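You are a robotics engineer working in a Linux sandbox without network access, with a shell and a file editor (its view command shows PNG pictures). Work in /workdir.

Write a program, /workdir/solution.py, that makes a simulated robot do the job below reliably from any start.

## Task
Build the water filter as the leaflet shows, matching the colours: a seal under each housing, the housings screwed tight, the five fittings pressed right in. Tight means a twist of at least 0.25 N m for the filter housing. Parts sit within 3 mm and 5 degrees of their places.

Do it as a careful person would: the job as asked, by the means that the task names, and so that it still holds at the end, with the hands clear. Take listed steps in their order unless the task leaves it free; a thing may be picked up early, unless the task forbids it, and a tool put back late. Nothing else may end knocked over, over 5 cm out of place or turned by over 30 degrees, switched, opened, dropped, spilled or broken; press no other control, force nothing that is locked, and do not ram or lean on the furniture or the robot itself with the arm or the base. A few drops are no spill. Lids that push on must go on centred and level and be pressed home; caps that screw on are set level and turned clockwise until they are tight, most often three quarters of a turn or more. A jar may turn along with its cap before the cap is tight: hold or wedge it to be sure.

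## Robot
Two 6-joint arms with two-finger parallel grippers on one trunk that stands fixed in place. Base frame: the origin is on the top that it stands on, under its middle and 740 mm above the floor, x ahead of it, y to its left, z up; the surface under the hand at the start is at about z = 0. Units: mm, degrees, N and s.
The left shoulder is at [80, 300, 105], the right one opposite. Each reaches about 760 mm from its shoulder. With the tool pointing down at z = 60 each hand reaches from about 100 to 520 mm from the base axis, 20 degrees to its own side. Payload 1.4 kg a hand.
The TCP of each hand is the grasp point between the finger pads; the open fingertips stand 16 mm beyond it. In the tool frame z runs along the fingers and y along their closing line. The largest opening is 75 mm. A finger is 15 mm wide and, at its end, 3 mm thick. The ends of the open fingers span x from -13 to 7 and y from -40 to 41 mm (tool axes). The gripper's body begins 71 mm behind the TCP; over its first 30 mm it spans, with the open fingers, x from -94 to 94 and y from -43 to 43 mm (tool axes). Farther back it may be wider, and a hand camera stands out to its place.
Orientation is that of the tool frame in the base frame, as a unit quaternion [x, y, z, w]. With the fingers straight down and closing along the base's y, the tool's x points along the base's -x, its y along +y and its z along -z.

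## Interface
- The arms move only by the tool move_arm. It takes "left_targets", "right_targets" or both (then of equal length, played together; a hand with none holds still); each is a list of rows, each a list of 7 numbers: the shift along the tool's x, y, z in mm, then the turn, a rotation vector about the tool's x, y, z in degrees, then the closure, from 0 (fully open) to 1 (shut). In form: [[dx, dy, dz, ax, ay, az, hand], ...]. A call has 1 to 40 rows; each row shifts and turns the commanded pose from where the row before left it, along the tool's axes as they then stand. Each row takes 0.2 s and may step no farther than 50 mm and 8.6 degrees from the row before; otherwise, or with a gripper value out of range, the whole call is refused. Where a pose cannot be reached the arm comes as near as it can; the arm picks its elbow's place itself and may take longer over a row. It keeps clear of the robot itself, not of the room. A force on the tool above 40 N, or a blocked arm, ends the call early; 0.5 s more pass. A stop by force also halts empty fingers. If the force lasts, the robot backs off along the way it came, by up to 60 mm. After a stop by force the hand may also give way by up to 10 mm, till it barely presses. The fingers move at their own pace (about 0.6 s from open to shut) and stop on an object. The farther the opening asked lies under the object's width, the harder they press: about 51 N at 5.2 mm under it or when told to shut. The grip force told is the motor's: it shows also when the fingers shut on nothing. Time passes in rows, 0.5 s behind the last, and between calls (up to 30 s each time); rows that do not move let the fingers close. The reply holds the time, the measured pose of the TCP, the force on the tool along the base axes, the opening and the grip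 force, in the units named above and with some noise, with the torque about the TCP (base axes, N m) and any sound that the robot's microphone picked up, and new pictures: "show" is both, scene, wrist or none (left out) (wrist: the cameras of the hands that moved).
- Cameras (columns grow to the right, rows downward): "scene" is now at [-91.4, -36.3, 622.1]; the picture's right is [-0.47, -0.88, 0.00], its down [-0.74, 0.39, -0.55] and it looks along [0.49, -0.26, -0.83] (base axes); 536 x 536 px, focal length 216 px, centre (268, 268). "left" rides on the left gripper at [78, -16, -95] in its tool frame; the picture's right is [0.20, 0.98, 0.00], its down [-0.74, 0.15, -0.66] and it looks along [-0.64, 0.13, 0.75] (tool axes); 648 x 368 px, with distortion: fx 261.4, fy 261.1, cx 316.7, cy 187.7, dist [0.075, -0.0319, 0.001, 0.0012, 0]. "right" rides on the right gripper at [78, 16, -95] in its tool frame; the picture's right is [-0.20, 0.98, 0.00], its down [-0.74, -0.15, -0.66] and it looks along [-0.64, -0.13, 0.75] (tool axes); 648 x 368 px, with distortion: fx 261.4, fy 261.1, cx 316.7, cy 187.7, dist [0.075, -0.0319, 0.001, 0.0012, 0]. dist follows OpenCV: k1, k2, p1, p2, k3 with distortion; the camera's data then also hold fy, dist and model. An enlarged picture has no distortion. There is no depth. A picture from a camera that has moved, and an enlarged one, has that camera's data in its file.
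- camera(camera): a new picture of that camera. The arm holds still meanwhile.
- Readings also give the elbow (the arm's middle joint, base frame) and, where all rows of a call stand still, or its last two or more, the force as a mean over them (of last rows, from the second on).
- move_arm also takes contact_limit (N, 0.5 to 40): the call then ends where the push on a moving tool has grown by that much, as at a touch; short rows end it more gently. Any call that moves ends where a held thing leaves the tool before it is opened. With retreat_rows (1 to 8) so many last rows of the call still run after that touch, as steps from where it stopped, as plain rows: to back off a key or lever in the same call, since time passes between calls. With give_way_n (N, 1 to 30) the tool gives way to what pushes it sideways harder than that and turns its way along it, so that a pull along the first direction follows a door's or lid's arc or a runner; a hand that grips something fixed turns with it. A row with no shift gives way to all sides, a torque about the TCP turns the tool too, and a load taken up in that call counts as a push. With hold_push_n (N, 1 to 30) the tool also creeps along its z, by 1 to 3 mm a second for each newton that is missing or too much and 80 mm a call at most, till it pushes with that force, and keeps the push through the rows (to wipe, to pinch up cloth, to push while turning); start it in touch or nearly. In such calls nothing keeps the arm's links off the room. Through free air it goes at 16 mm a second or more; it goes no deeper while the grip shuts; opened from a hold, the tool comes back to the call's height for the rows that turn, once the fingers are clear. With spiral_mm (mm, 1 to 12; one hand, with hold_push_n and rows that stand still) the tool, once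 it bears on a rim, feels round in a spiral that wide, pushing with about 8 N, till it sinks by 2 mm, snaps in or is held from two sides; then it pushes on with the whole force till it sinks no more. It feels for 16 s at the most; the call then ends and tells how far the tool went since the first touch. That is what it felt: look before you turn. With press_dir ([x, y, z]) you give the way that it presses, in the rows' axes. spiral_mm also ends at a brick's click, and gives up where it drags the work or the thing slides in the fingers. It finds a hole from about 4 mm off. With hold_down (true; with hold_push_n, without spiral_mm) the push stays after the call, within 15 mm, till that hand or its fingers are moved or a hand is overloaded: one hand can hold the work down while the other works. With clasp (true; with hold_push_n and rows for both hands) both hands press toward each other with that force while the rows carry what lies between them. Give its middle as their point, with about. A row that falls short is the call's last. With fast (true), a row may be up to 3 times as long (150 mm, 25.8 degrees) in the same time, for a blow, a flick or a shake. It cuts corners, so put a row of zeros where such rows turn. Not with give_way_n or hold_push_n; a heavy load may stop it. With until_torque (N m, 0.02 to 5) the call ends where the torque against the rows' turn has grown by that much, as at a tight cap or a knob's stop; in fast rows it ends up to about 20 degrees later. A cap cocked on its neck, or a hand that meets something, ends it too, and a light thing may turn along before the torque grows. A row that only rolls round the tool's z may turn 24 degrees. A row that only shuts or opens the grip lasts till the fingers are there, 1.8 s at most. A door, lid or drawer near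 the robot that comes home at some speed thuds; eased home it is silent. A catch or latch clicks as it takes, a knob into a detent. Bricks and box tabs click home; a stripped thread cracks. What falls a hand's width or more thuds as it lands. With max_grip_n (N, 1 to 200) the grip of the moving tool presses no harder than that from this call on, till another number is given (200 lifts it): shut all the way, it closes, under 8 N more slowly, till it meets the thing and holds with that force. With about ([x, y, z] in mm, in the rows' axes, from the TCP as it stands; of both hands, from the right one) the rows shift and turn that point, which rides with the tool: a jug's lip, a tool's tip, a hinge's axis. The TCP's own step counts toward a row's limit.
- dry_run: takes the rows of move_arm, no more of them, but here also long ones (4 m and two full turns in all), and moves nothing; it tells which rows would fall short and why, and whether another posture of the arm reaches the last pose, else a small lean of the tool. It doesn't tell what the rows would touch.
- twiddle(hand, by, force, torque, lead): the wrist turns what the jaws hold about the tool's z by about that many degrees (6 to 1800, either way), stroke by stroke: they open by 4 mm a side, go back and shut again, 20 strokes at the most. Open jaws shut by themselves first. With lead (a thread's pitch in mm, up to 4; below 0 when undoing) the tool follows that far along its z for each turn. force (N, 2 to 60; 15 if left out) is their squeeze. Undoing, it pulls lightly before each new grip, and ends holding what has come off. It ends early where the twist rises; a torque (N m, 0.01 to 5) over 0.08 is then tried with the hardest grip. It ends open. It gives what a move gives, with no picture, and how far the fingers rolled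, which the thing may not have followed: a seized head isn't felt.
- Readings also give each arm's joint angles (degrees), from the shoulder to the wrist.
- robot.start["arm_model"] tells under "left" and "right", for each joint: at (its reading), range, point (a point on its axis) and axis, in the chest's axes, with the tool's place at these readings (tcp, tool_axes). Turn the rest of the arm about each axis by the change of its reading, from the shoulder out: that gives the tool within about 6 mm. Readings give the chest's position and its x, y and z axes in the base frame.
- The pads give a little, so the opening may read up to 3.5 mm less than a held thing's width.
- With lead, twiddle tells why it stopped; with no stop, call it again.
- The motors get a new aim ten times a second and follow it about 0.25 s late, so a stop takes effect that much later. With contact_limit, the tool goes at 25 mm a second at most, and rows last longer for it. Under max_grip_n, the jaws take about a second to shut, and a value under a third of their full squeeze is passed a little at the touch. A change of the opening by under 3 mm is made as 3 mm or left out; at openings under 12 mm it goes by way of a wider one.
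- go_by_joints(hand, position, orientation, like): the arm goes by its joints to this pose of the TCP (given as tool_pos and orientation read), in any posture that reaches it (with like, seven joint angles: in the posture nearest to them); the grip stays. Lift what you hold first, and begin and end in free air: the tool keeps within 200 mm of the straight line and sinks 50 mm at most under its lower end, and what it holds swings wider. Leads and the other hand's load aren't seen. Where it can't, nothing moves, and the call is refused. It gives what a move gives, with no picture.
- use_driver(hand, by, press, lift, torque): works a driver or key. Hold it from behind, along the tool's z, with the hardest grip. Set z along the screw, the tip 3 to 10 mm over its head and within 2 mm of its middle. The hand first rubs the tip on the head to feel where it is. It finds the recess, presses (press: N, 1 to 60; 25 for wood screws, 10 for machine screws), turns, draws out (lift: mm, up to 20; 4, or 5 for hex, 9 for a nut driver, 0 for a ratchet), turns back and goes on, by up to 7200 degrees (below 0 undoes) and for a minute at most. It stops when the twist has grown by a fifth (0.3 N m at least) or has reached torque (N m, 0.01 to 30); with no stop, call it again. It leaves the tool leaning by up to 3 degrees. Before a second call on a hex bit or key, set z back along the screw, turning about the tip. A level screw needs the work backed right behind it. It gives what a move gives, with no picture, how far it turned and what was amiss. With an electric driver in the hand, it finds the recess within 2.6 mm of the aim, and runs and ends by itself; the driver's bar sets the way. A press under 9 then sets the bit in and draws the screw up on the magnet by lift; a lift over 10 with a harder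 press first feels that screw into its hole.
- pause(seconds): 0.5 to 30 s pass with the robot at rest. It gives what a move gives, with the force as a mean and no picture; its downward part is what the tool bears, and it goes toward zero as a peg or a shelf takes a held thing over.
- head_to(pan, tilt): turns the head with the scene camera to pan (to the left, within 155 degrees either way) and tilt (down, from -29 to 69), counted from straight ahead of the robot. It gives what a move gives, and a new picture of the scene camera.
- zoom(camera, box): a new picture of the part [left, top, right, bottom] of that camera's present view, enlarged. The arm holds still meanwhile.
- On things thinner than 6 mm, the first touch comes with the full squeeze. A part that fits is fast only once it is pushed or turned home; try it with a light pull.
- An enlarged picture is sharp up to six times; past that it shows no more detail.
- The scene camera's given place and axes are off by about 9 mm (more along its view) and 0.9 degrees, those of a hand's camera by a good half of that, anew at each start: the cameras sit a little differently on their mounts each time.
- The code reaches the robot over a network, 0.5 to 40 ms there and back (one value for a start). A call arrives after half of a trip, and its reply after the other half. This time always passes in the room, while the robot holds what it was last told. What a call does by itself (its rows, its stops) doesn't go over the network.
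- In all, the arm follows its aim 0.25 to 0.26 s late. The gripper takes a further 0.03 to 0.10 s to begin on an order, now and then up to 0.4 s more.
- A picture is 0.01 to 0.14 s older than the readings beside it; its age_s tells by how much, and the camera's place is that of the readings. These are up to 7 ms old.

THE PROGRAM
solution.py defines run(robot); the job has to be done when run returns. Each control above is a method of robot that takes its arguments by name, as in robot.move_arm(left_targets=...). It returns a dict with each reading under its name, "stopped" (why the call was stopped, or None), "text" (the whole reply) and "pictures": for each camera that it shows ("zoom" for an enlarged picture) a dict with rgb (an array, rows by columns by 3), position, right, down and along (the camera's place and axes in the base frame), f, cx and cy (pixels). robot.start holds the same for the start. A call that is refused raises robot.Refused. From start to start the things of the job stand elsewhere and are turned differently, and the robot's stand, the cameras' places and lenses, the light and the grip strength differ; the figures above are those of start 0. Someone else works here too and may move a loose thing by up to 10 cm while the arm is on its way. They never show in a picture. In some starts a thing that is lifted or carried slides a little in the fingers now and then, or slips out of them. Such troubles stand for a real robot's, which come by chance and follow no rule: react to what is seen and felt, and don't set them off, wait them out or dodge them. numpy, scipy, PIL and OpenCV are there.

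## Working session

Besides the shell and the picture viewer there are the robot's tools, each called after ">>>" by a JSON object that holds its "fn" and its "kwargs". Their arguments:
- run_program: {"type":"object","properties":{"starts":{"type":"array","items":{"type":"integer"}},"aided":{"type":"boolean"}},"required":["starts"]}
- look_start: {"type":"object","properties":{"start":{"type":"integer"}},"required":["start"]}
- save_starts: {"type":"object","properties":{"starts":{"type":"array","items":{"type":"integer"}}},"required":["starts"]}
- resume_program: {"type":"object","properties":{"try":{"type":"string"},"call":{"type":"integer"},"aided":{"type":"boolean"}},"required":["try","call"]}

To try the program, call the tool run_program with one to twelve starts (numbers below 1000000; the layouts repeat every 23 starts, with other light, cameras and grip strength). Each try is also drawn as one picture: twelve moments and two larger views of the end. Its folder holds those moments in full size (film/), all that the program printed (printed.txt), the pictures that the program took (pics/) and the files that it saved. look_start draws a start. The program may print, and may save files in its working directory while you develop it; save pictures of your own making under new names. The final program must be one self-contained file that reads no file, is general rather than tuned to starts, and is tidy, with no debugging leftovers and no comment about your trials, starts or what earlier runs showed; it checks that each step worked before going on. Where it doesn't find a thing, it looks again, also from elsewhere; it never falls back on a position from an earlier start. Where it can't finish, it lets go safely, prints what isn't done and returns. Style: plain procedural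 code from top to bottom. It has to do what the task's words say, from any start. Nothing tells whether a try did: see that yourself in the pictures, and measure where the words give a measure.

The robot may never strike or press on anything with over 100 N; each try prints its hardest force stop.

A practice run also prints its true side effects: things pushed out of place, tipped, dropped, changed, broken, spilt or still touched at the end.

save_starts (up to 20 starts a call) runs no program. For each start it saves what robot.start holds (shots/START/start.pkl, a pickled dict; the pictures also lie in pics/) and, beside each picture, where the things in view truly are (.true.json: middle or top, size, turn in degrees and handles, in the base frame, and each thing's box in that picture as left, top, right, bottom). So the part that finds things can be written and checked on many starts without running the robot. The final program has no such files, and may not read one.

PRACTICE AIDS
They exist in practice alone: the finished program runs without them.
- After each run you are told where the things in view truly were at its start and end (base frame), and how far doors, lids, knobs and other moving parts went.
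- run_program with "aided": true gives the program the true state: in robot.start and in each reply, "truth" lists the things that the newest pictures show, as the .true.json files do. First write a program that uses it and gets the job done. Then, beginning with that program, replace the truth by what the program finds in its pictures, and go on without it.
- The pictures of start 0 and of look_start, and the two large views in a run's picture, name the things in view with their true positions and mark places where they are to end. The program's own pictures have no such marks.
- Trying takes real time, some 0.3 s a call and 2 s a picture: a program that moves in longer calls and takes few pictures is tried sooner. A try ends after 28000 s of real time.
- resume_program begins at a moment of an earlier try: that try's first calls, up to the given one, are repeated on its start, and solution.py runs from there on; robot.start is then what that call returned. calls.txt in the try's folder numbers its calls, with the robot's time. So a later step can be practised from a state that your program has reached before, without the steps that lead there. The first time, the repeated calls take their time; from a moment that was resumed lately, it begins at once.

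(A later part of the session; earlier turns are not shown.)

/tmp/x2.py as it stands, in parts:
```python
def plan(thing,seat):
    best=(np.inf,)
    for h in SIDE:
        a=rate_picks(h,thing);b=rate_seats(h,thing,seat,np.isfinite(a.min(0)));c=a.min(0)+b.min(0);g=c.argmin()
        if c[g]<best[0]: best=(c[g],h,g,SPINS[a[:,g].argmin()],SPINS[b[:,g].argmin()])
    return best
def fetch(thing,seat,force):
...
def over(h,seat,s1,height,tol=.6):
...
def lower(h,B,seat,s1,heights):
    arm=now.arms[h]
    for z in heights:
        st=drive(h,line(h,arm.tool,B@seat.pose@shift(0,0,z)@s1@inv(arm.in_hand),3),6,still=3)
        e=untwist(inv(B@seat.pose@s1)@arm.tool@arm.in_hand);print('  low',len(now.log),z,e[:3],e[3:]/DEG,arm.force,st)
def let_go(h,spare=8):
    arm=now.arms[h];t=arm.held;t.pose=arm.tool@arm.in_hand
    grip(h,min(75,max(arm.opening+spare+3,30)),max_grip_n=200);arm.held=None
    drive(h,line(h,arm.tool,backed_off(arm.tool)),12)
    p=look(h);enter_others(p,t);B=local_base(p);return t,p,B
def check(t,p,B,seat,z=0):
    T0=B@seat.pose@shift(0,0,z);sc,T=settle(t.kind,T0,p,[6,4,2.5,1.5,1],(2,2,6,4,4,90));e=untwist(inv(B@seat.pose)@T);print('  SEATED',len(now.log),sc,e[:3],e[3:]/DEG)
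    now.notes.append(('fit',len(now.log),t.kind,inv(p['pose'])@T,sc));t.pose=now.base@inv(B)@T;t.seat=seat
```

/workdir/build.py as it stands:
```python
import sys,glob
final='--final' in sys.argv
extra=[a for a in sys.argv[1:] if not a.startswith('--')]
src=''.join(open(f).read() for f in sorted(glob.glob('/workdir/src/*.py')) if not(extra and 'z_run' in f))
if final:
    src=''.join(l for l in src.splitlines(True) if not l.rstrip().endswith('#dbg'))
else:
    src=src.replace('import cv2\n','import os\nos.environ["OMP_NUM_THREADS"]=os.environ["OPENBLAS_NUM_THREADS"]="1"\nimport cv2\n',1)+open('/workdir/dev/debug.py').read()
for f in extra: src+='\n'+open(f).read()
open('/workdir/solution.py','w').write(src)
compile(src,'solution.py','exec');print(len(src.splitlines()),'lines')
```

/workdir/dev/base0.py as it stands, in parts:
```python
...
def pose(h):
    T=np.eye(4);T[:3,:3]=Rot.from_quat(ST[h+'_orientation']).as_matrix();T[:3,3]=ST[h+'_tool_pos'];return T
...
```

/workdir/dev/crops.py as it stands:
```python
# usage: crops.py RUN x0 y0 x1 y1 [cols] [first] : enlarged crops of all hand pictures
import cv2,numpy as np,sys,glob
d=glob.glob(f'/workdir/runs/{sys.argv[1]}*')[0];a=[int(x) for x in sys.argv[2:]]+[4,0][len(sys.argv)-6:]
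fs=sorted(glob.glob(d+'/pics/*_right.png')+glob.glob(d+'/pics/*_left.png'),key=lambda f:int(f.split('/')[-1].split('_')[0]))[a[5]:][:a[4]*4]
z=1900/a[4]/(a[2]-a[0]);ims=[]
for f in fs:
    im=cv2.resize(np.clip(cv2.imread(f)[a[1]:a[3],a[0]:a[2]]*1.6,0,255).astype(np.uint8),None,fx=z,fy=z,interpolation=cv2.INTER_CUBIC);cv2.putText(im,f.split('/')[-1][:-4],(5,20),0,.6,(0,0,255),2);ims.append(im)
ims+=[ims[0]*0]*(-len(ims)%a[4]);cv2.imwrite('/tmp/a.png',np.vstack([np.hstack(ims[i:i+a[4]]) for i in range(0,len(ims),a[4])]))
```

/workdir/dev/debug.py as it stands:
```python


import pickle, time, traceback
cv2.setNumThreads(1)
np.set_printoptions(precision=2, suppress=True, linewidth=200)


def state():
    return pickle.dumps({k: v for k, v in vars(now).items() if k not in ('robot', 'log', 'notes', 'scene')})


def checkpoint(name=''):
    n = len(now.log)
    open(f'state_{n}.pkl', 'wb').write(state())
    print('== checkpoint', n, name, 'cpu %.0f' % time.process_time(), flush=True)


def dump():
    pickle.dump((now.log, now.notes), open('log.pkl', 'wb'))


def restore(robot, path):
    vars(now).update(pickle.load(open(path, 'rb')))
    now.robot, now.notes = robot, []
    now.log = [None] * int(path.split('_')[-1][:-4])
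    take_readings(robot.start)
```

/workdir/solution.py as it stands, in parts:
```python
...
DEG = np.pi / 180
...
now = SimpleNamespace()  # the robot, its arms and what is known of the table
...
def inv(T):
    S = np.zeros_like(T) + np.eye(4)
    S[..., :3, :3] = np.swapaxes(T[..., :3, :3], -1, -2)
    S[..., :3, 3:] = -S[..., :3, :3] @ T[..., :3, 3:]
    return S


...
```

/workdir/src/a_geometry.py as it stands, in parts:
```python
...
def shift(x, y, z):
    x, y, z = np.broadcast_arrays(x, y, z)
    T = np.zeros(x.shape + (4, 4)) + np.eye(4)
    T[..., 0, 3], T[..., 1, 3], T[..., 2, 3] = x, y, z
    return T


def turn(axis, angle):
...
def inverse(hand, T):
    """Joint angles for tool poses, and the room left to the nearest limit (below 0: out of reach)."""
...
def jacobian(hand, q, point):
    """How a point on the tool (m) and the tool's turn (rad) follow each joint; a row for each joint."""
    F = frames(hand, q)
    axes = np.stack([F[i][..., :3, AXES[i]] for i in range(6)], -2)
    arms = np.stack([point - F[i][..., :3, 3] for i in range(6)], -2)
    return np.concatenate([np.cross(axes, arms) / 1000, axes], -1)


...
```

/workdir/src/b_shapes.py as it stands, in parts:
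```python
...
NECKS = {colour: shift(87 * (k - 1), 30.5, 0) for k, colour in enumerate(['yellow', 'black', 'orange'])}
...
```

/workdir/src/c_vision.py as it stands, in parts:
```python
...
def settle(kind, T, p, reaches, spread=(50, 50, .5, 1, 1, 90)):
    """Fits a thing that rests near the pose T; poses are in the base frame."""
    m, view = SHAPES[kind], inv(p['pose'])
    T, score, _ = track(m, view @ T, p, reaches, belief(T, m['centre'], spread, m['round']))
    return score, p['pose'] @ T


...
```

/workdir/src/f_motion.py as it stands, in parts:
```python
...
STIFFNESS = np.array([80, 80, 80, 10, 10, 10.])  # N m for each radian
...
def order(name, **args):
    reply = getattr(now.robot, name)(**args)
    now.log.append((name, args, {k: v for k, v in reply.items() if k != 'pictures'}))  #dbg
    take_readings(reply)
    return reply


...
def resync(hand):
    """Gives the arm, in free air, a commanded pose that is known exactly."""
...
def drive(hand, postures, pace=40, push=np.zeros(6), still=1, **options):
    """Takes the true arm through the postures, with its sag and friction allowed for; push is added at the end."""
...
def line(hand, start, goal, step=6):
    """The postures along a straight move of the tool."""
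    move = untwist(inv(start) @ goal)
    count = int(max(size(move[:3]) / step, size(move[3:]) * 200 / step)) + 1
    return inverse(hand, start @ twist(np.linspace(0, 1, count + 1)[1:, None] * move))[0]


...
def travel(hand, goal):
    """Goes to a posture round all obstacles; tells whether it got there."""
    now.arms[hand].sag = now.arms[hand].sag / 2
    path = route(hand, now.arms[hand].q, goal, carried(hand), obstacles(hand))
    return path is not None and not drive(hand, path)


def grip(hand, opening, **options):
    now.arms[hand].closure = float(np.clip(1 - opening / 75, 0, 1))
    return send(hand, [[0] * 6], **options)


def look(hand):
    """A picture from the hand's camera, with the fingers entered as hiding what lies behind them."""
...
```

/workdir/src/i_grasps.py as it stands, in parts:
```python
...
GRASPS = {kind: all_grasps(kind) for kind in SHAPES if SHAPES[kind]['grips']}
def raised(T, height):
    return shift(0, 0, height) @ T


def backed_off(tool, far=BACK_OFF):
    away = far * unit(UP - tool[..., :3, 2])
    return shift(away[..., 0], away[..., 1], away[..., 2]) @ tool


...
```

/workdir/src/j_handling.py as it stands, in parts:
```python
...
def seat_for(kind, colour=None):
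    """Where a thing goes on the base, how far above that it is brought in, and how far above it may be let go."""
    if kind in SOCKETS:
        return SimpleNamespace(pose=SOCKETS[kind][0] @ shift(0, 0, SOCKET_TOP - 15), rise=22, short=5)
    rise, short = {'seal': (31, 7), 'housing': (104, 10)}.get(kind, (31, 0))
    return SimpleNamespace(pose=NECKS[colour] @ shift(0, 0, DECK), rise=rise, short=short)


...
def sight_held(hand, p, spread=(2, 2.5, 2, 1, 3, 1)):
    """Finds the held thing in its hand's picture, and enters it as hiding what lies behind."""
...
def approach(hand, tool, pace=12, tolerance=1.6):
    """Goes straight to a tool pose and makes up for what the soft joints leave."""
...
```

View /tmp/a.png

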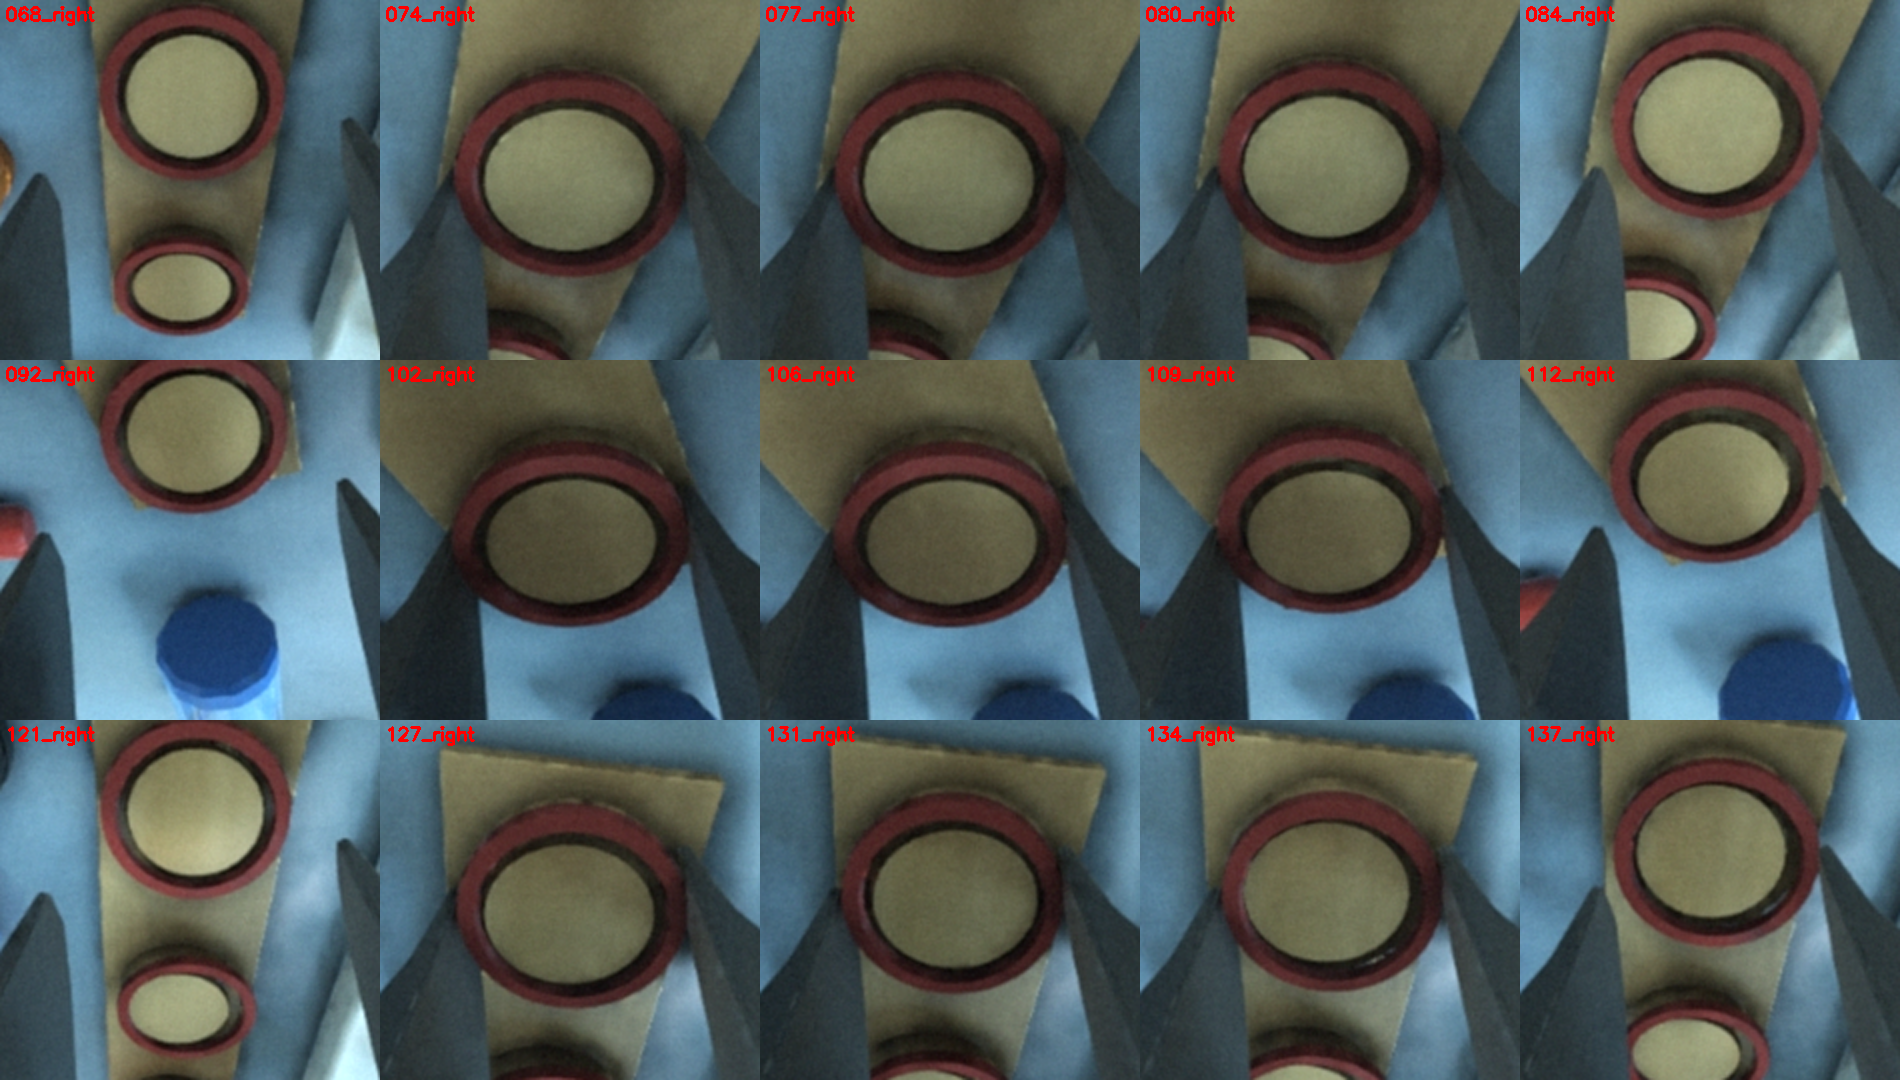

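```bash
cd /workdir; cat > /tmp/x3.py <<'E'
def run(robot):
    restore(robot,'/workdir/runs/011_start1/state_48.pkl')
    try:
        for h,a in now.arms.items():
            a.off_centre=0.;resync(h)
        Gs=[shift(0,a,3.5)@turn(1,np.pi+l*DEG)@shift(0,0,-14.5) for a in (26,-26) for l in (0,)]
        GRASPS['seal']=[np.array(Gs),np.full(len(Gs),6.),np.zeros(len(Gs))]
        for t,col,force in zip([t for t in now.things if t.kind=='seal'],NECKS,(200,15,200)):
            t.pose[2,3]=16;seat=seat_for('seal',col);seat.short=17
            c,h,g,s0,s1=plan(t,seat);arm=now.arms[h];G=GRASPS['seal'][0][g];print('PLAN',c,h,g)
            grip(h,18,max_grip_n=200)
            assert travel(h,inverse(h,backed_off(t.pose@s0@G))[0])
            p=look(h);sc,T=settle('seal',t.pose,p,[10,6,4,2.5,1.5,1]);print(T[:3,3],sc)
            T[2,3]=16;tool=T@s0@G;approach(h,raised(tool,8),20)
            drive(h,line(h,arm.tool,raised(tool,-5)),4,still=3);print('TOUCH',arm.tool[:3,3]-tool[:3,3],arm.force);look(h)
            grip(h,0,max_grip_n=force);r=order('pause',seconds=.6);print('GRIP',arm.opening,r[h+'_grip_force'],arm.tool[:3,3]-tool[:3,3],arm.force)
            arm.held,arm.in_hand,t.pose=t,inv(G),None
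            st=drive(h,line(h,arm.tool,raised(arm.tool,28)),8);r=order('pause',seconds=.6);print('LIFT',st,arm.opening,r[h+'_grip_force'])
            if sight_held(h,look(h),(3,3,2,8,8,8))<.3 or st: arm.held=None;resync(h);continue
            B=over(h,seat,s1,20);lower(h,B,seat,s1,(15,11,8));look(h)
            t,p,B=let_go(h);check(t,p,B,seat);checkpoint(col)
    finally: dump()
E
sed -i 's/min(75,max(arm.opening+spare+3,30))/min(75,max(arm.opening+spare+3,14))/' /tmp/x2.py
python build.py /tmp/x2.py /tmp/x3.py
```

```text
1294 lines
```

>>> {"fn": "resume_program", "kwargs": {"try": "runs/011_start1", "call": 48}}

```text
start 1: the program crashed; ended at 136 s after 16 calls; force stops 0; side effects: none; picture: runs/016_start1/film.png
truly, at the start (base frame, mm): filter base middle [293.0, -115.0, 27.0], turned -90.0 degrees; seal ring middle [426.0, -28.0, 19.0], turned 90.0 degrees; sediment cartridge middle [80.0, -90.0, 48.0], turned 79.0 degrees; seal ring middle [426.0, -115.0, 19.0], turned 90.0 degrees; carbon cartridge middle [501.0, -214.0, 48.0], turned 77.0 degrees; seal ring middle [426.0, -202.0, 19.0], turned 90.0 degrees; resin cartridge middle [510.0, -76.0, 48.0], turned 26.0 degrees; filter housing middle [281.0, 70.0, 28.0], turned 170.0 degrees; filter housing middle [237.0, 186.0, 53.0], turned 96.0 degrees; filter housing middle [449.0, 120.0, 28.0], turned -97.0 degrees; inlet elbow middle [519.0, -154.0, 8.0], turned 31.0 degrees; drain bung middle [514.0, -5.0, 11.0], turned -12.0 degrees; tap knob middle [623.0, -351.0, 15.0], turned 110.0 degrees; swan spout middle [242.0, -347.0, 75.0], turned -99.0 degrees; pilot nozzle middle [398.0, 300.0, 38.0], turned 90.0 degrees; flame probe middle [398.0, 258.0, 38.0], turned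 90.0 degrees
truly, at the end (base frame, mm): filter base middle [293.0, -115.0, 27.0], turned -90.0 degrees; seal ring middle [426.0, -27.0, 19.0], turned 90.0 degrees; sediment cartridge middle [80.0, -90.0, 48.0], turned 79.0 degrees; seal ring middle [425.0, -113.0, 19.0], turned 85.0 degrees; carbon cartridge middle [501.0, -214.0, 48.0], turned 77.0 degrees; seal ring middle [426.0, -201.0, 19.0], turned 90.0 degrees; resin cartridge middle [510.0, -76.0, 48.0], turned 26.0 degrees; filter housing middle [281.0, 70.0, 28.0], turned 170.0 degrees; filter housing middle [237.0, 186.0, 53.0], turned 96.0 degrees; filter housing middle [449.0, 120.0, 28.0], turned -97.0 degrees; inlet elbow middle [519.0, -154.0, 8.0], turned 31.0 degrees; pressure gauge middle [148.0, -361.0, 19.0], turned -110.0 degrees; drain bung middle [514.0, -5.0, 11.0], turned -12.0 degrees; tap knob middle [623.0, -351.0, 15.0], turned 110.0 degrees; swan spout middle [242.0, -347.0, 75.0], turned -99.0 degrees; seal board middle [426.0, -114.0, 9.0], turned -90.0 degrees
PLAN 9.666720333502774 right 0
[ 424.86 -117.83   15.43] 0.5578481209884337
  app 54 [-2.67  2.09 -1.53] [ 0.41  0.29 -0.15  0.43 -0.08 -0.15] [3.5 0.9 0. ]
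  app 55 [ 1.53 -2.17 -1.98] [-0.38  0.2   0.15 -0.31  0.11  0.13] [2.6 1.3 0.5]
  app 56 [-0.01 -0.3   0.23] [-0.17  0.26 -0.42  0.45  0.35 -0.14] [ 0.5  0.  -1.5]
TOUCH [-0.86  2.07 -0.9 ] [3.3 0.8 1.8]
GRIP 0.0 39.0 [-1.44  2.89  3.67] [2.2 0.9 1.3]
LIFT None 0.0 38.9
  held 63 0.06 [-7.12  1.29  1.55  4.07 -2.91 18.79]
Traceback (most recent call last):
  File "solution.py", line 1282, in run
    c,h,g,s0,s1=plan(t,seat);arm=now.arms[h];G=GRASPS['seal'][0][g];print('PLAN',c,h,g)
    ^^^^^^^^^^^
ValueError: not enough values to unpack (expected 5, got 1)
```

```bash
cd /workdir; python dev/fits.py 016; cat runs/016*/printed.txt | cut -c1-200
```

```text
PLAN 9.666720333502774 right 0
[ 424.86 -117.83   15.43] 0.5578481209884337
  app 54 [-2.67  2.09 -1.53] [ 0.41  0.29 -0.15  0.43 -0.08 -0.15] [3.5 0.9 0. ]
  app 55 [ 1.53 -2.17 -1.98] [-0.38  0.2   0.15 -0.31  0.11  0.13] [2.6 1.3 0.5]
  app 56 [-0.01 -0.3   0.23] [-0.17  0.26 -0.42  0.45  0.35 -0.14] [ 0.5  0.  -1.5]
TOUCH [-0.86  2.07 -0.9 ] [3.3 0.8 1.8]
GRIP 0.0 39.0 [-1.44  2.89  3.67] [2.2 0.9 1.3]
LIFT None 0.0 38.9
  held 63 0.06 [-7.12  1.29  1.55  4.07 -2.91 18.79]
Traceback (most recent call last):
  File "solution.py", line 1282, in run
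    c,h,g,s0,s1=plan(t,seat);arm=now.arms[h];G=GRASPS['seal'][0][g];print('PLAN',c,h,g)
    ^^^^^^^^^^^
ValueError: not enough values to unpack (expected 5, got 1)
```

View /tmp/a.png

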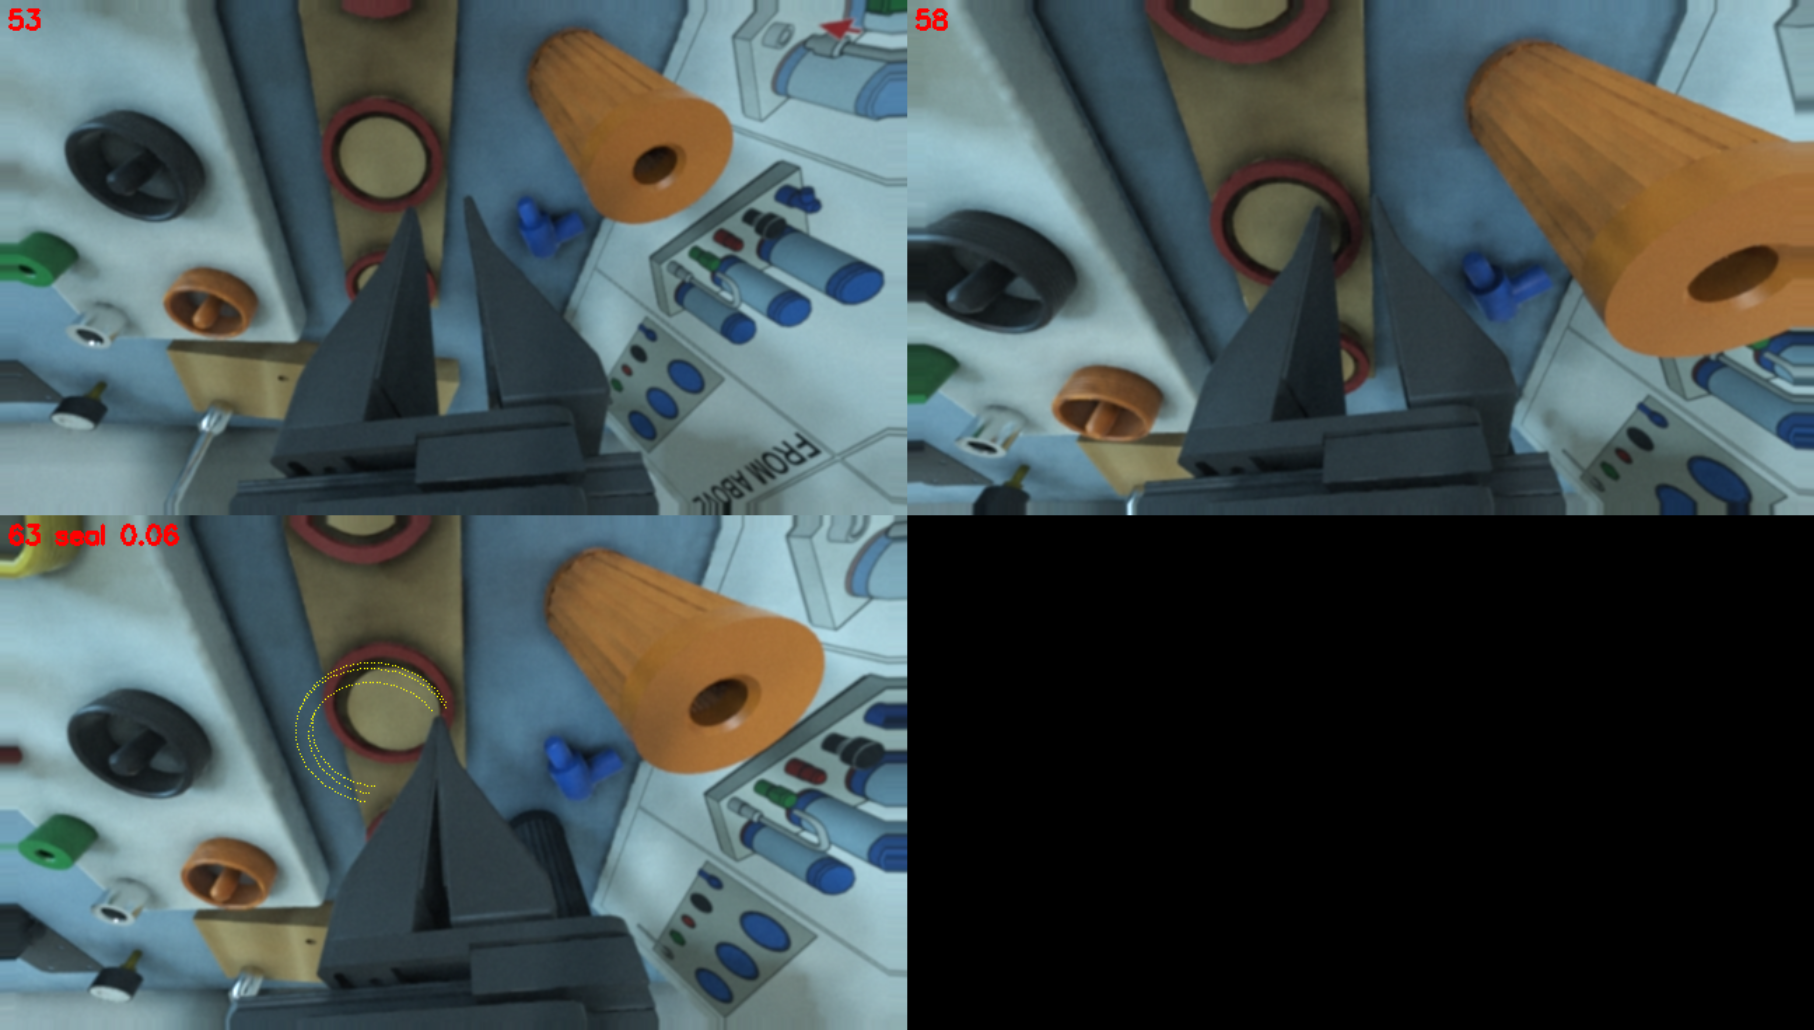

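```bash
cd /workdir; cat > /tmp/x3.py <<'E'
def run(robot):
    restore(robot,'/workdir/runs/011_start1/state_48.pkl')
    try:
        for h,a in now.arms.items():
            a.off_centre=0.;resync(h)
        Gs=[shift(0,a,3.5)@turn(1,np.pi+l*DEG)@shift(0,0,-14.5) for a in (26,-26) for l in (0,)]
        GRASPS['seal']=[np.array(Gs),np.full(len(Gs),6.),np.zeros(len(Gs))]
        t=[t for t in now.things if t.kind=='seal'][0]
        t.pose[2,3]=16;seat=seat_for('seal','black');seat.short=17
        c,h,g,s0,s1=plan(t,seat);arm=now.arms[h];G=GRASPS['seal'][0][g];print('PLAN',c,h,g)
        grip(h,18,max_grip_n=200)
        assert travel(h,inverse(h,backed_off(t.pose@s0@G))[0])
        for o,down in ((5,12),(4,12),(3,12),(1.5,12),(0,20)):
            p=look(h);sc,T=settle('seal',t.pose,p,[10,6,4,2.5,1.5,1]);print(T[:3,3],sc)
            T[2,3]=16;tool=T@s0@G;approach(h,raised(tool,8),20)
            drive(h,line(h,arm.tool,raised(tool,-down)),4,still=3);print('TOUCH',arm.tool[:3,3]-tool[:3,3],arm.force)
            grip(h,o);r=order('pause',seconds=.6);print('GRIP',o,arm.opening,r[h+'_grip_force'],arm.tool[:3,3]-tool[:3,3],arm.force);look(h)
            st=drive(h,line(h,arm.tool,raised(tool,14)),6);r=order('pause',seconds=.6);print('LIFT',st,arm.opening,r[h+'_grip_force']);look(h)
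            drive(h,line(h,arm.tool,raised(tool,0)),6);grip(h,18);drive(h,line(h,arm.tool,backed_off(tool)),10)
            if st: resync(h)
    finally: dump()
E
python build.py /tmp/x2.py /tmp/x3.py
```

```text
1293 lines
```

>>> {"fn": "resume_program", "kwargs": {"try": "runs/011_start1", "call": 48}}

```text
start 1: the program ran to its end; ended at 232 s after 74 calls; force stops 0; side effects: none; picture: runs/017_start1/film.png
truly, at the start (base frame, mm): filter base middle [293.0, -115.0, 27.0], turned -90.0 degrees; seal ring middle [426.0, -28.0, 19.0], turned 90.0 degrees; sediment cartridge middle [80.0, -90.0, 48.0], turned 79.0 degrees; seal ring middle [426.0, -115.0, 19.0], turned 90.0 degrees; carbon cartridge middle [501.0, -214.0, 48.0], turned 77.0 degrees; seal ring middle [426.0, -202.0, 19.0], turned 90.0 degrees; resin cartridge middle [510.0, -76.0, 48.0], turned 26.0 degrees; filter housing middle [281.0, 70.0, 28.0], turned 170.0 degrees; filter housing middle [237.0, 186.0, 53.0], turned 96.0 degrees; filter housing middle [449.0, 120.0, 28.0], turned -97.0 degrees; inlet elbow middle [519.0, -154.0, 8.0], turned 31.0 degrees; drain bung middle [514.0, -5.0, 11.0], turned -12.0 degrees; tap knob middle [623.0, -351.0, 15.0], turned 110.0 degrees; swan spout middle [242.0, -347.0, 75.0], turned -99.0 degrees; pilot nozzle middle [398.0, 300.0, 38.0], turned 90.0 degrees; flame probe middle [398.0, 258.0, 38.0], turned 90.0 degrees
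truly, at the end (base frame, mm): filter base middle [293.0, -115.0, 27.0], turned -90.0 degrees; seal ring middle [432.0, -23.0, 19.0], turned 91.0 degrees; sediment cartridge middle [80.0, -90.0, 48.0], turned 79.0 degrees; seal ring middle [453.0, -109.0, 14.0], turned 94.0 degrees; carbon cartridge middle [505.0, -214.0, 48.0], turned 76.0 degrees; seal ring middle [433.0, -197.0, 19.0], turned 90.0 degrees; resin cartridge middle [510.0, -76.0, 48.0], turned 26.0 degrees; filter housing middle [281.0, 70.0, 28.0], turned 170.0 degrees; filter housing middle [237.0, 186.0, 53.0], turned 96.0 degrees; filter housing middle [449.0, 120.0, 28.0], turned -97.0 degrees; inlet elbow middle [519.0, -154.0, 8.0], turned 31.0 degrees; pressure gauge middle [148.0, -361.0, 19.0], turned -110.0 degrees; drain bung middle [514.0, -5.0, 11.0], turned -12.0 degrees; tap knob middle [623.0, -351.0, 15.0], turned 110.0 degrees; swan spout middle [242.0, -347.0, 75.0], turned -99.0 degrees; seal board middle [433.0, -110.0, 9.0], turned -90.0 degrees
PLAN 9.654533941541235 right 0
[ 424.63 -117.73   15.45] 0.5495376432740506
  app 54 [-2.83  2.   -2.91] [ 0.33  0.46 -0.08  0.31  0.08 -0.42] [3.3 2.  0.5]
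  app 55 [-0.01 -1.76 -2.92] [-0.25  0.34  0.14 -0.03  0.1   0.2 ] [ 2.1  1.1 -1.6]
  app 56 [ 2.96 -0.54  1.22] [-0.26  0.02 -0.26 -0.32  0.14 -0.25] [-0.3  0.  -1.5]
TOUCH [-0.54  1.17 -1.65] [5.  0.3 8.6]
GRIP 5 5.0 3.9 [-2.33  1.19 -1.73] [ 0.8 -1.   5.1]
LIFT None 5.0 4.2
[ 423.13 -117.55   15.42] 0.5841630474034278
  app 68 [-1.09  0.49  1.96] [ 0.25 -0.42  0.15  0.1  -0.37  0.08] [-1.1 -0.4  0.4]
  app 69 [ 1.65 -0.11  1.62] [-0.04 -0.38  0.24 -0.47 -0.08  0.44] [-3.4 -1.5 -0.4]
  app 70 [-0.34 -0.94  2.12] [-0.1  -0.13 -0.29  0.56 -0.    0.05] [-3.4 -0.5 -0.1]
TOUCH [ 5.84 -1.3   6.7 ] [ 1.3  1.2 11.2]
GRIP 4 3.8 0.3 [11.68  0.48  6.58] [0.  1.1 8.3]
LIFT None 3.6 0.0
[ 432.26 -115.7    15.87] 0.3539705754316974
  app 82 [-1.23  2.73  0.61] [ 0.12 -0.58  0.96 -0.86  0.71  0.04] [-3.  -2.1 -0.5]
  app 83 [-1.   -2.   -0.04] [-0.16 -0.26  0.44 -0.05 -0.09 -0.33] [-4.7 -1.  -1.2]
  app 84 [ 0.01 -0.35 -0.07] [-0.01  0.15 -0.25  0.23 -0.09 -0.19] [-4.3 -2.8 -1.1]
TOUCH [-0.37  0.62 -3.78] [ 3.3 -0.5  7. ]
GRIP 3 3.6 0.3 [-2.25  0.24 -3.85] [1.5 0.2 6.6]
LIFT None 3.6 0.1
[ 433.09 -116.54   15.89] 0.195480399411317
  app 96 [-0.13 -2.42 -2.6 ] [ 0.12  0.04  0.36 -0.16 -1.07  0.03] [-0.1 -0.5  0.9]
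  app 97 [-0.73  1.86  1.45] [ 0.18  0.08 -0.43  0.38  0.22 -0.05] [-2.9 -1.1 -0.9]
  app 98 [-0.03 -1.28 -1.54] [-0.17  0.12  0.17 -0.08  0.05 -0.12] [3.6 0.8 1.5]
TOUCH [ 0.03 -1.2  -1.74] [5.9 1.8 8.4]
GRIP 1.5 1.0 0.1 [-2.37 -2.78 -1.89] [2.5 0.9 7.3]
LIFT None 1.0 0.0
[ 428.94 -115.95   15.98] 0.11416951936324557
  app 110 [-0.34  0.08 -4.47] [ 0.03  0.69 -0.13  0.06 -0.01  0.25] [ 1.8  0.3 -1.5]
  app 111 [-0.18 -0.39 -3.76] [-0.02  0.41  0.16 -0.26 -0.06 -0.21] [ 1.1  0.4 -0.9]
  app 112 [ 0.6  -1.01 -1.06] [-0.13  0.33 -0.33  0.29 -0.06  0.26] [-0.3  0.  -2. ]
TOUCH [ 1.08 -0.21 -1.56] [4.2 1.6 9.4]
GRIP 0 0.0 38.7 [-2.38 -0.69 -1.6 ] [ 1.4  0.5 10. ]
LIFT None 0.0 39.1
```

```bash
cd /workdir; python dev/crops.py 017 190 70 380 250 6; grep -v app runs/017*/printed.txt | cut -c1-200
```

```text
PLAN 9.654533941541235 right 0
[ 424.63 -117.73   15.45] 0.5495376432740506
TOUCH [-0.54  1.17 -1.65] [5.  0.3 8.6]
GRIP 5 5.0 3.9 [-2.33  1.19 -1.73] [ 0.8 -1.   5.1]
LIFT None 5.0 4.2
[ 423.13 -117.55   15.42] 0.5841630474034278
TOUCH [ 5.84 -1.3   6.7 ] [ 1.3  1.2 11.2]
GRIP 4 3.8 0.3 [11.68  0.48  6.58] [0.  1.1 8.3]
LIFT None 3.6 0.0
[ 432.26 -115.7    15.87] 0.3539705754316974
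TOUCH [-0.37  0.62 -3.78] [ 3.3 -0.5  7. ]
GRIP 3 3.6 0.3 [-2.25  0.24 -3.85] [1.5 0.2 6.6]
LIFT None 3.6 0.1
[ 433.09 -116.54   15.89] 0.195480399411317
TOUCH [ 0.03 -1.2  -1.74] [5.9 1.8 8.4]
GRIP 1.5 1.0 0.1 [-2.37 -2.78 -1.89] [2.5 0.9 7.3]
LIFT None 1.0 0.0
[ 428.94 -115.95   15.98] 0.11416951936324557
TOUCH [ 1.08 -0.21 -1.56] [4.2 1.6 9.4]
GRIP 0 0.0 38.7 [-2.38 -0.69 -1.6 ] [ 1.4  0.5 10. ]
LIFT None 0.0 39.1
```

View /tmp/a.png

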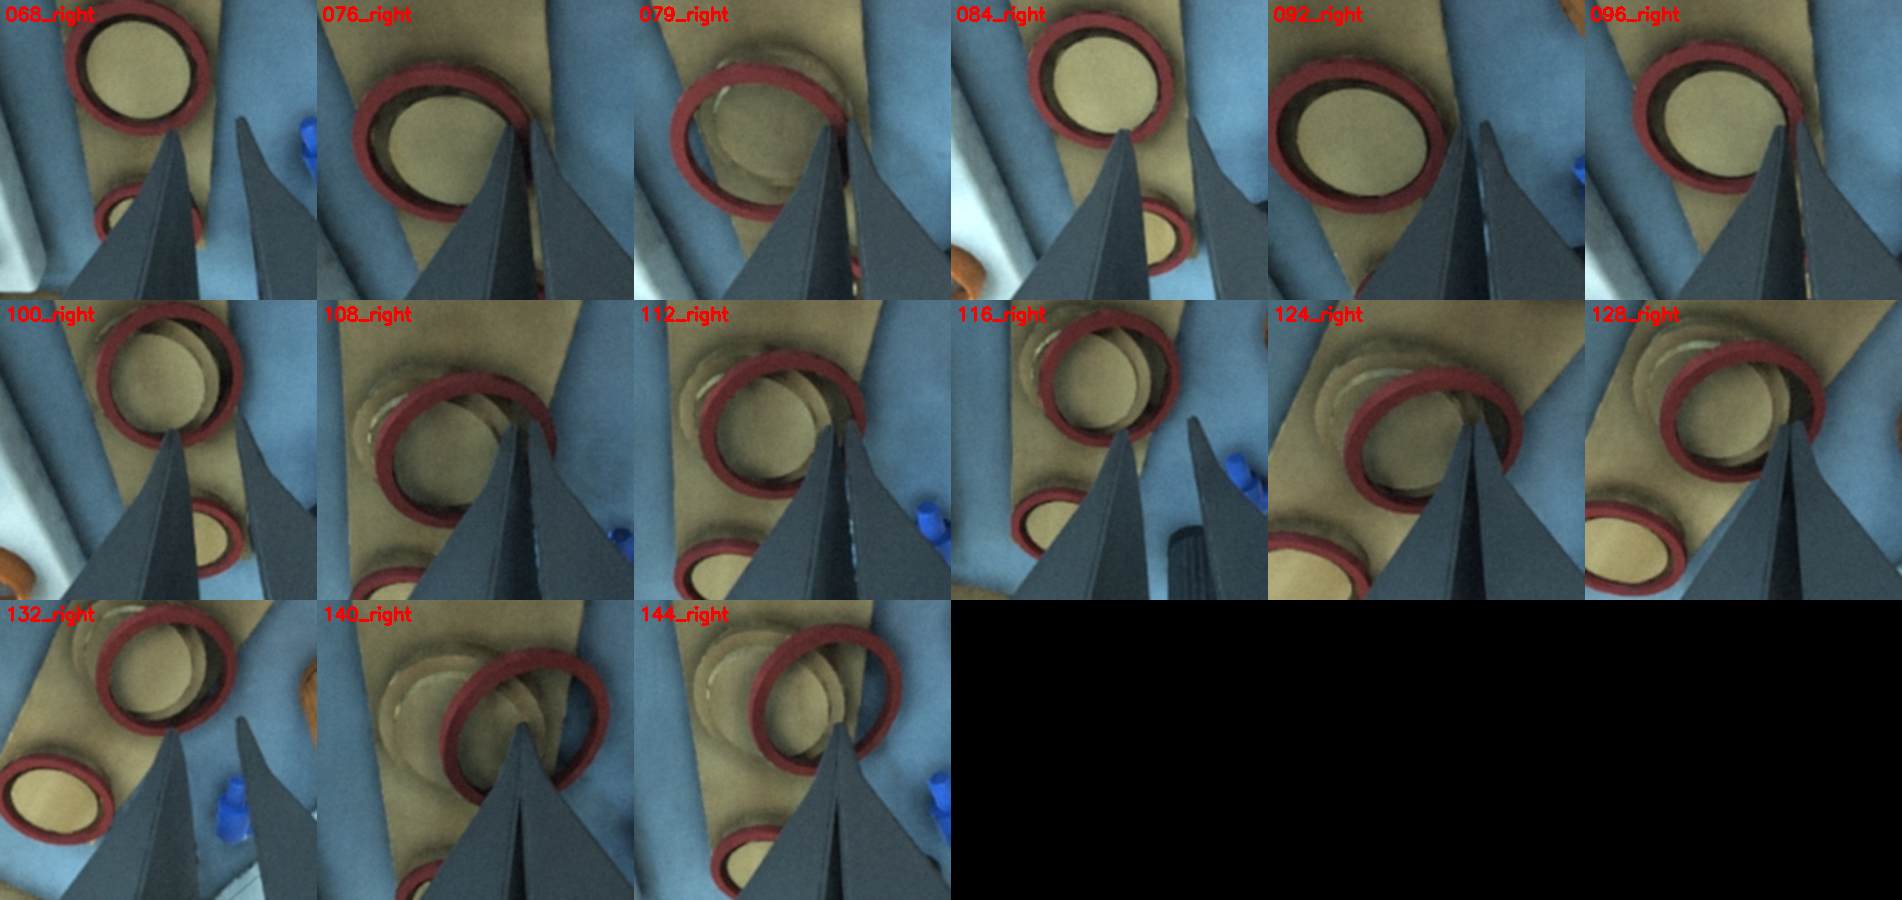

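```bash
cd /workdir; cat > /tmp/x3.py <<'E'
def run(robot):
    restore(robot,'/workdir/runs/011_start1/state_48.pkl')
    try:
        for h,a in now.arms.items():
            a.off_centre=0.;resync(h)
        Gs=[shift(0,a,2+7*abs(np.sin(l*DEG)))@turn(1,np.pi+l*DEG)@shift(0,0,-16) for a in (26,-26) for l in (0,10,-10,20,-20)]
        GRASPS['seal']=[np.array(Gs),np.full(len(Gs),6.),np.zeros(len(Gs))]
        t=[t for t in now.things if t.kind=='seal'][0]
        t.pose[2,3]=16;seat=seat_for('seal','orange');seat.short=17
        c,h,g,s0,s1=plan(t,seat);arm=now.arms[h];G=GRASPS['seal'][0][g];print('PLAN',c,h,g)
        grip(h,18,max_grip_n=200)
        assert travel(h,inverse(h,backed_off(t.pose@s0@G))[0])
        p=look(h);sc,T=settle('seal',t.pose,p,[10,6,4,2.5,1.5,1]);print(T[:3,3],sc)
        T[2,3]=16;tool=T@s0@G;approach(h,raised(tool,20),20,99)
        drive(h,line(h,arm.tool,tool),6,push=jacobian(h,arm.q,arm.tool[:3,3])@[0,0,-5,0,0,0]/STIFFNESS,still=3);print('TOUCH',arm.tool[:3,3]-tool[:3,3],arm.force)
        grip(h,4.7);r=order('pause',seconds=.6);print('GRIP',arm.opening,r[h+'_grip_force'],arm.tool[:3,3]-tool[:3,3],arm.force)
        arm.held,arm.in_hand,t.pose=t,inv(G),None
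        st=drive(h,line(h,arm.tool,raised(tool,28)),6);sight_held(h,look(h),(3,3,2,8,8,8))
        B=over(h,seat,s1,20);lower(h,B,seat,s1,(15,11,8));look(h)
        t,p,B=let_go(h);check(t,p,B,seat);checkpoint('seal')
        t=[t for t in now.things if t.kind=='orange'][0];seat=seat_for('orange','orange')
        h,s1=fetch(t,seat,20);checkpoint('cart held')
        B=over(h,seat,s1,28);lower(h,B,seat,s1,(20,14,8,3,-2,-8));look(h)
        t,p,B=let_go(h);check(t,p,B,seat);checkpoint('cart')
    finally: dump()
E
python build.py /tmp/x2.py /tmp/x3.py
```

```text
1297 lines
```

>>> {"fn": "resume_program", "kwargs": {"try": "runs/011_start1", "call": 48}}

```text
start 1: the program ran to its end; ended at 213 s after 57 calls; force stops 0; side effects: none; picture: runs/018_start1/film.png
truly, at the start (base frame, mm): filter base middle [293.0, -115.0, 27.0], turned -90.0 degrees; seal ring middle [426.0, -28.0, 19.0], turned 90.0 degrees; sediment cartridge middle [80.0, -90.0, 48.0], turned 79.0 degrees; seal ring middle [426.0, -115.0, 19.0], turned 90.0 degrees; carbon cartridge middle [501.0, -214.0, 48.0], turned 77.0 degrees; seal ring middle [426.0, -202.0, 19.0], turned 90.0 degrees; resin cartridge middle [510.0, -76.0, 48.0], turned 26.0 degrees; filter housing middle [281.0, 70.0, 28.0], turned 170.0 degrees; filter housing middle [237.0, 186.0, 53.0], turned 96.0 degrees; filter housing middle [449.0, 120.0, 28.0], turned -97.0 degrees; inlet elbow middle [519.0, -154.0, 8.0], turned 31.0 degrees; drain bung middle [514.0, -5.0, 11.0], turned -12.0 degrees; tap knob middle [623.0, -351.0, 15.0], turned 110.0 degrees; swan spout middle [242.0, -347.0, 75.0], turned -99.0 degrees; pilot nozzle middle [398.0, 300.0, 38.0], turned 90.0 degrees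; flame probe middle [398.0, 258.0, 38.0], turned 90.0 degrees
truly, at the end (base frame, mm): filter base middle [293.0, -115.0, 27.0], turned -90.0 degrees; seal ring middle [424.0, -28.0, 19.0], turned 90.0 degrees; sediment cartridge middle [80.0, -90.0, 48.0], turned 79.0 degrees; seal ring middle [323.0, -201.0, 33.0], turned 95.0 degrees; carbon cartridge middle [501.0, -214.0, 48.0], turned 77.0 degrees; seal ring middle [425.0, -202.0, 19.0], turned 90.0 degrees; resin cartridge middle [323.0, -202.0, 78.0], turned -45.0 degrees; filter housing middle [281.0, 70.0, 28.0], turned 170.0 degrees; filter housing middle [237.0, 186.0, 53.0], turned 96.0 degrees; filter housing middle [449.0, 120.0, 28.0], turned -97.0 degrees; inlet elbow middle [519.0, -154.0, 8.0], turned 31.0 degrees; pressure gauge middle [148.0, -361.0, 19.0], turned -110.0 degrees; drain bung middle [514.0, -5.0, 11.0], turned -12.0 degrees; tap knob middle [623.0, -351.0, 15.0], turned 110.0 degrees; swan spout middle [242.0, -347.0, 75.0], turned -99.0 degrees; seal board middle [424.0, -115.0, 9.0], turned -90.0 degrees
e
  base 73 0.59 [-0.58 -0.37  0.15 -0.39  0.14  0.05]
  SEATED 73 0.44946739531803537 [-2.27  0.5  -1.96] [ 0.57  0.19 -0.06]
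== checkpoint 73 seal cpu 1
PLAN orange 0.025 right lean -50.0 [38.3   0.   32.14]
  seen 76 0.2813849742359895 [-0.46  1.53 -0.11] [510.36 -80.34  46.78]
  app 77 [-0.49  1.15  0.86] [ 0.14 -0.1  -0.03  0.03  0.05 -0.12] [ 1.2 -0.3  1.7]
  app 78 [-2.35  1.65 -0.84] [ 0.35 -0.11  0.24  0.07 -0.18  0.01] [0. 0. 1.]
  app 79 [1.66 0.95 3.07] [-0.11 -0.06 -0.44  0.14  0.37 -0.  ] [0.5 1.5 1.7]
  app 80 [ 0.11 -0.91 -0.27] [-0.15 -0.04  0.14 -0.12  0.12  0.1 ] [-0.1  1.1  1.5]
  grip 81 34.8 36
  held 83 0.53 [ 2.06 -0.07  1.5  -2.84 -0.79 -2.41]
== checkpoint 83 cart held cpu 2
  held 85 0.48 [ 0.01 -0.05  0.06 -4.31  0.38 -3.54]
  base 85 0.28 [ 0.67  0.93 -0.31  0.09  0.13  0.11]
  OFF [-2.01 -0.41 33.73] [-0.08  0.9   5.75]
  pin 86 [-1.35  0.66 -3.52] [ 0.09  0.27  0.44 -0.37  0.3   0.17] [ 1.  1.  1. -1. -1.  1.]
  pin 87 [-0.41  0.73 -1.42] [ 0.11  0.15  0.14 -0.13  0.1   0.18] [ 1.  1.  1. -1. -1.  1.]
  pin 88 [ 0.1  -1.23  0.77] [-0.32 -0.07 -0.16  0.11  0.12 -0.38] [ 1.  1.  1. -1. -1.  1.]
  pin 89 [-1.13 -0.63  0.48] [-0.07 -0.14 -0.02  0.22  0.16 -0.22] [ 1.  1.  1. -1. -1.  1.]
  held 90 0.50 [-0.05 -0.07  0.04  4.62  0.29  4.13]
  base 90 0.36 [ 0.4   0.87  0.02 -0.18  0.01  0.11]
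  OFF [-0.5  -1.09 28.49] [-0.01  0.42 -6.17]
  pin 91 [0.18 0.89 0.78] [ 0.16 -0.05 -0.11 -0.01 -0.05 -0.17] [ 1.  1.  1. -1. -1.  1.]
  pin 92 [ 0.06  1.18 -0.51] [ 0.2   0.32 -0.18  0.28 -0.02  0.7 ] [ 1.  1.  1. -1. -1.  1.]
  pin 93 [ 0.55 -1.03 -0.02] [-0.13 -0.09  0.15 -0.36 -0.15 -0.64] [ 1.  1.  1. -1. -1.  1.]
  pin 94 [-0.83 -0.39 -0.22] [-0.21 -0.06 -0.04  0.18  0.36  0.04] [ 1.  1.  1. -1. -1.  1.]
  held 95 0.50 [-0.01 -0.03 -0.04  0.57  0.22  0.56]
  base 95 0.40 [ 0.14  0.58 -0.09 -0.26 -0.12  0.22]
  OFF [-1.28 -1.74 27.86] [ 0.31  0.47 -1.26]
  low 96 20 [-0.1  -0.22 17.95] [-0.17 -0.4   0.28] [0.4 0.7 0.9] None
  low 97 14 [-0.28 -0.42 13.95] [-0.15 -0.34  0.22] [0.1 0.8 0. ] None
  low 98 8 [-0.35 -0.55  9.05] [-0.26 -0.34  0.22] [-0.7  0.   0.8] None
  low 99 3 [-0.22 -0.69  2.75] [-0.24 -0.38  0.18] [-0.7 -0.1  0.8] None
  low 100 -2 [-0.06 -0.63 -0.45] [-0.02 -0.4   0.28] [-0.3 -0.3  2.8] None
  low 101 -8 [ 1.4   0.39 -0.78] [ 0.18 -0.85  0.17] [-1.2  0.3  5.5] None
  base 105 0.26 [ 1.09  0.71 -0.17  0.02  0.01  0.11]
  SEATED 105 0.5195305533076817 [ 0.09  0.12 -0.54] [-1.35  0.99 -8.45]
== checkpoint 105 cart cpu 3
```

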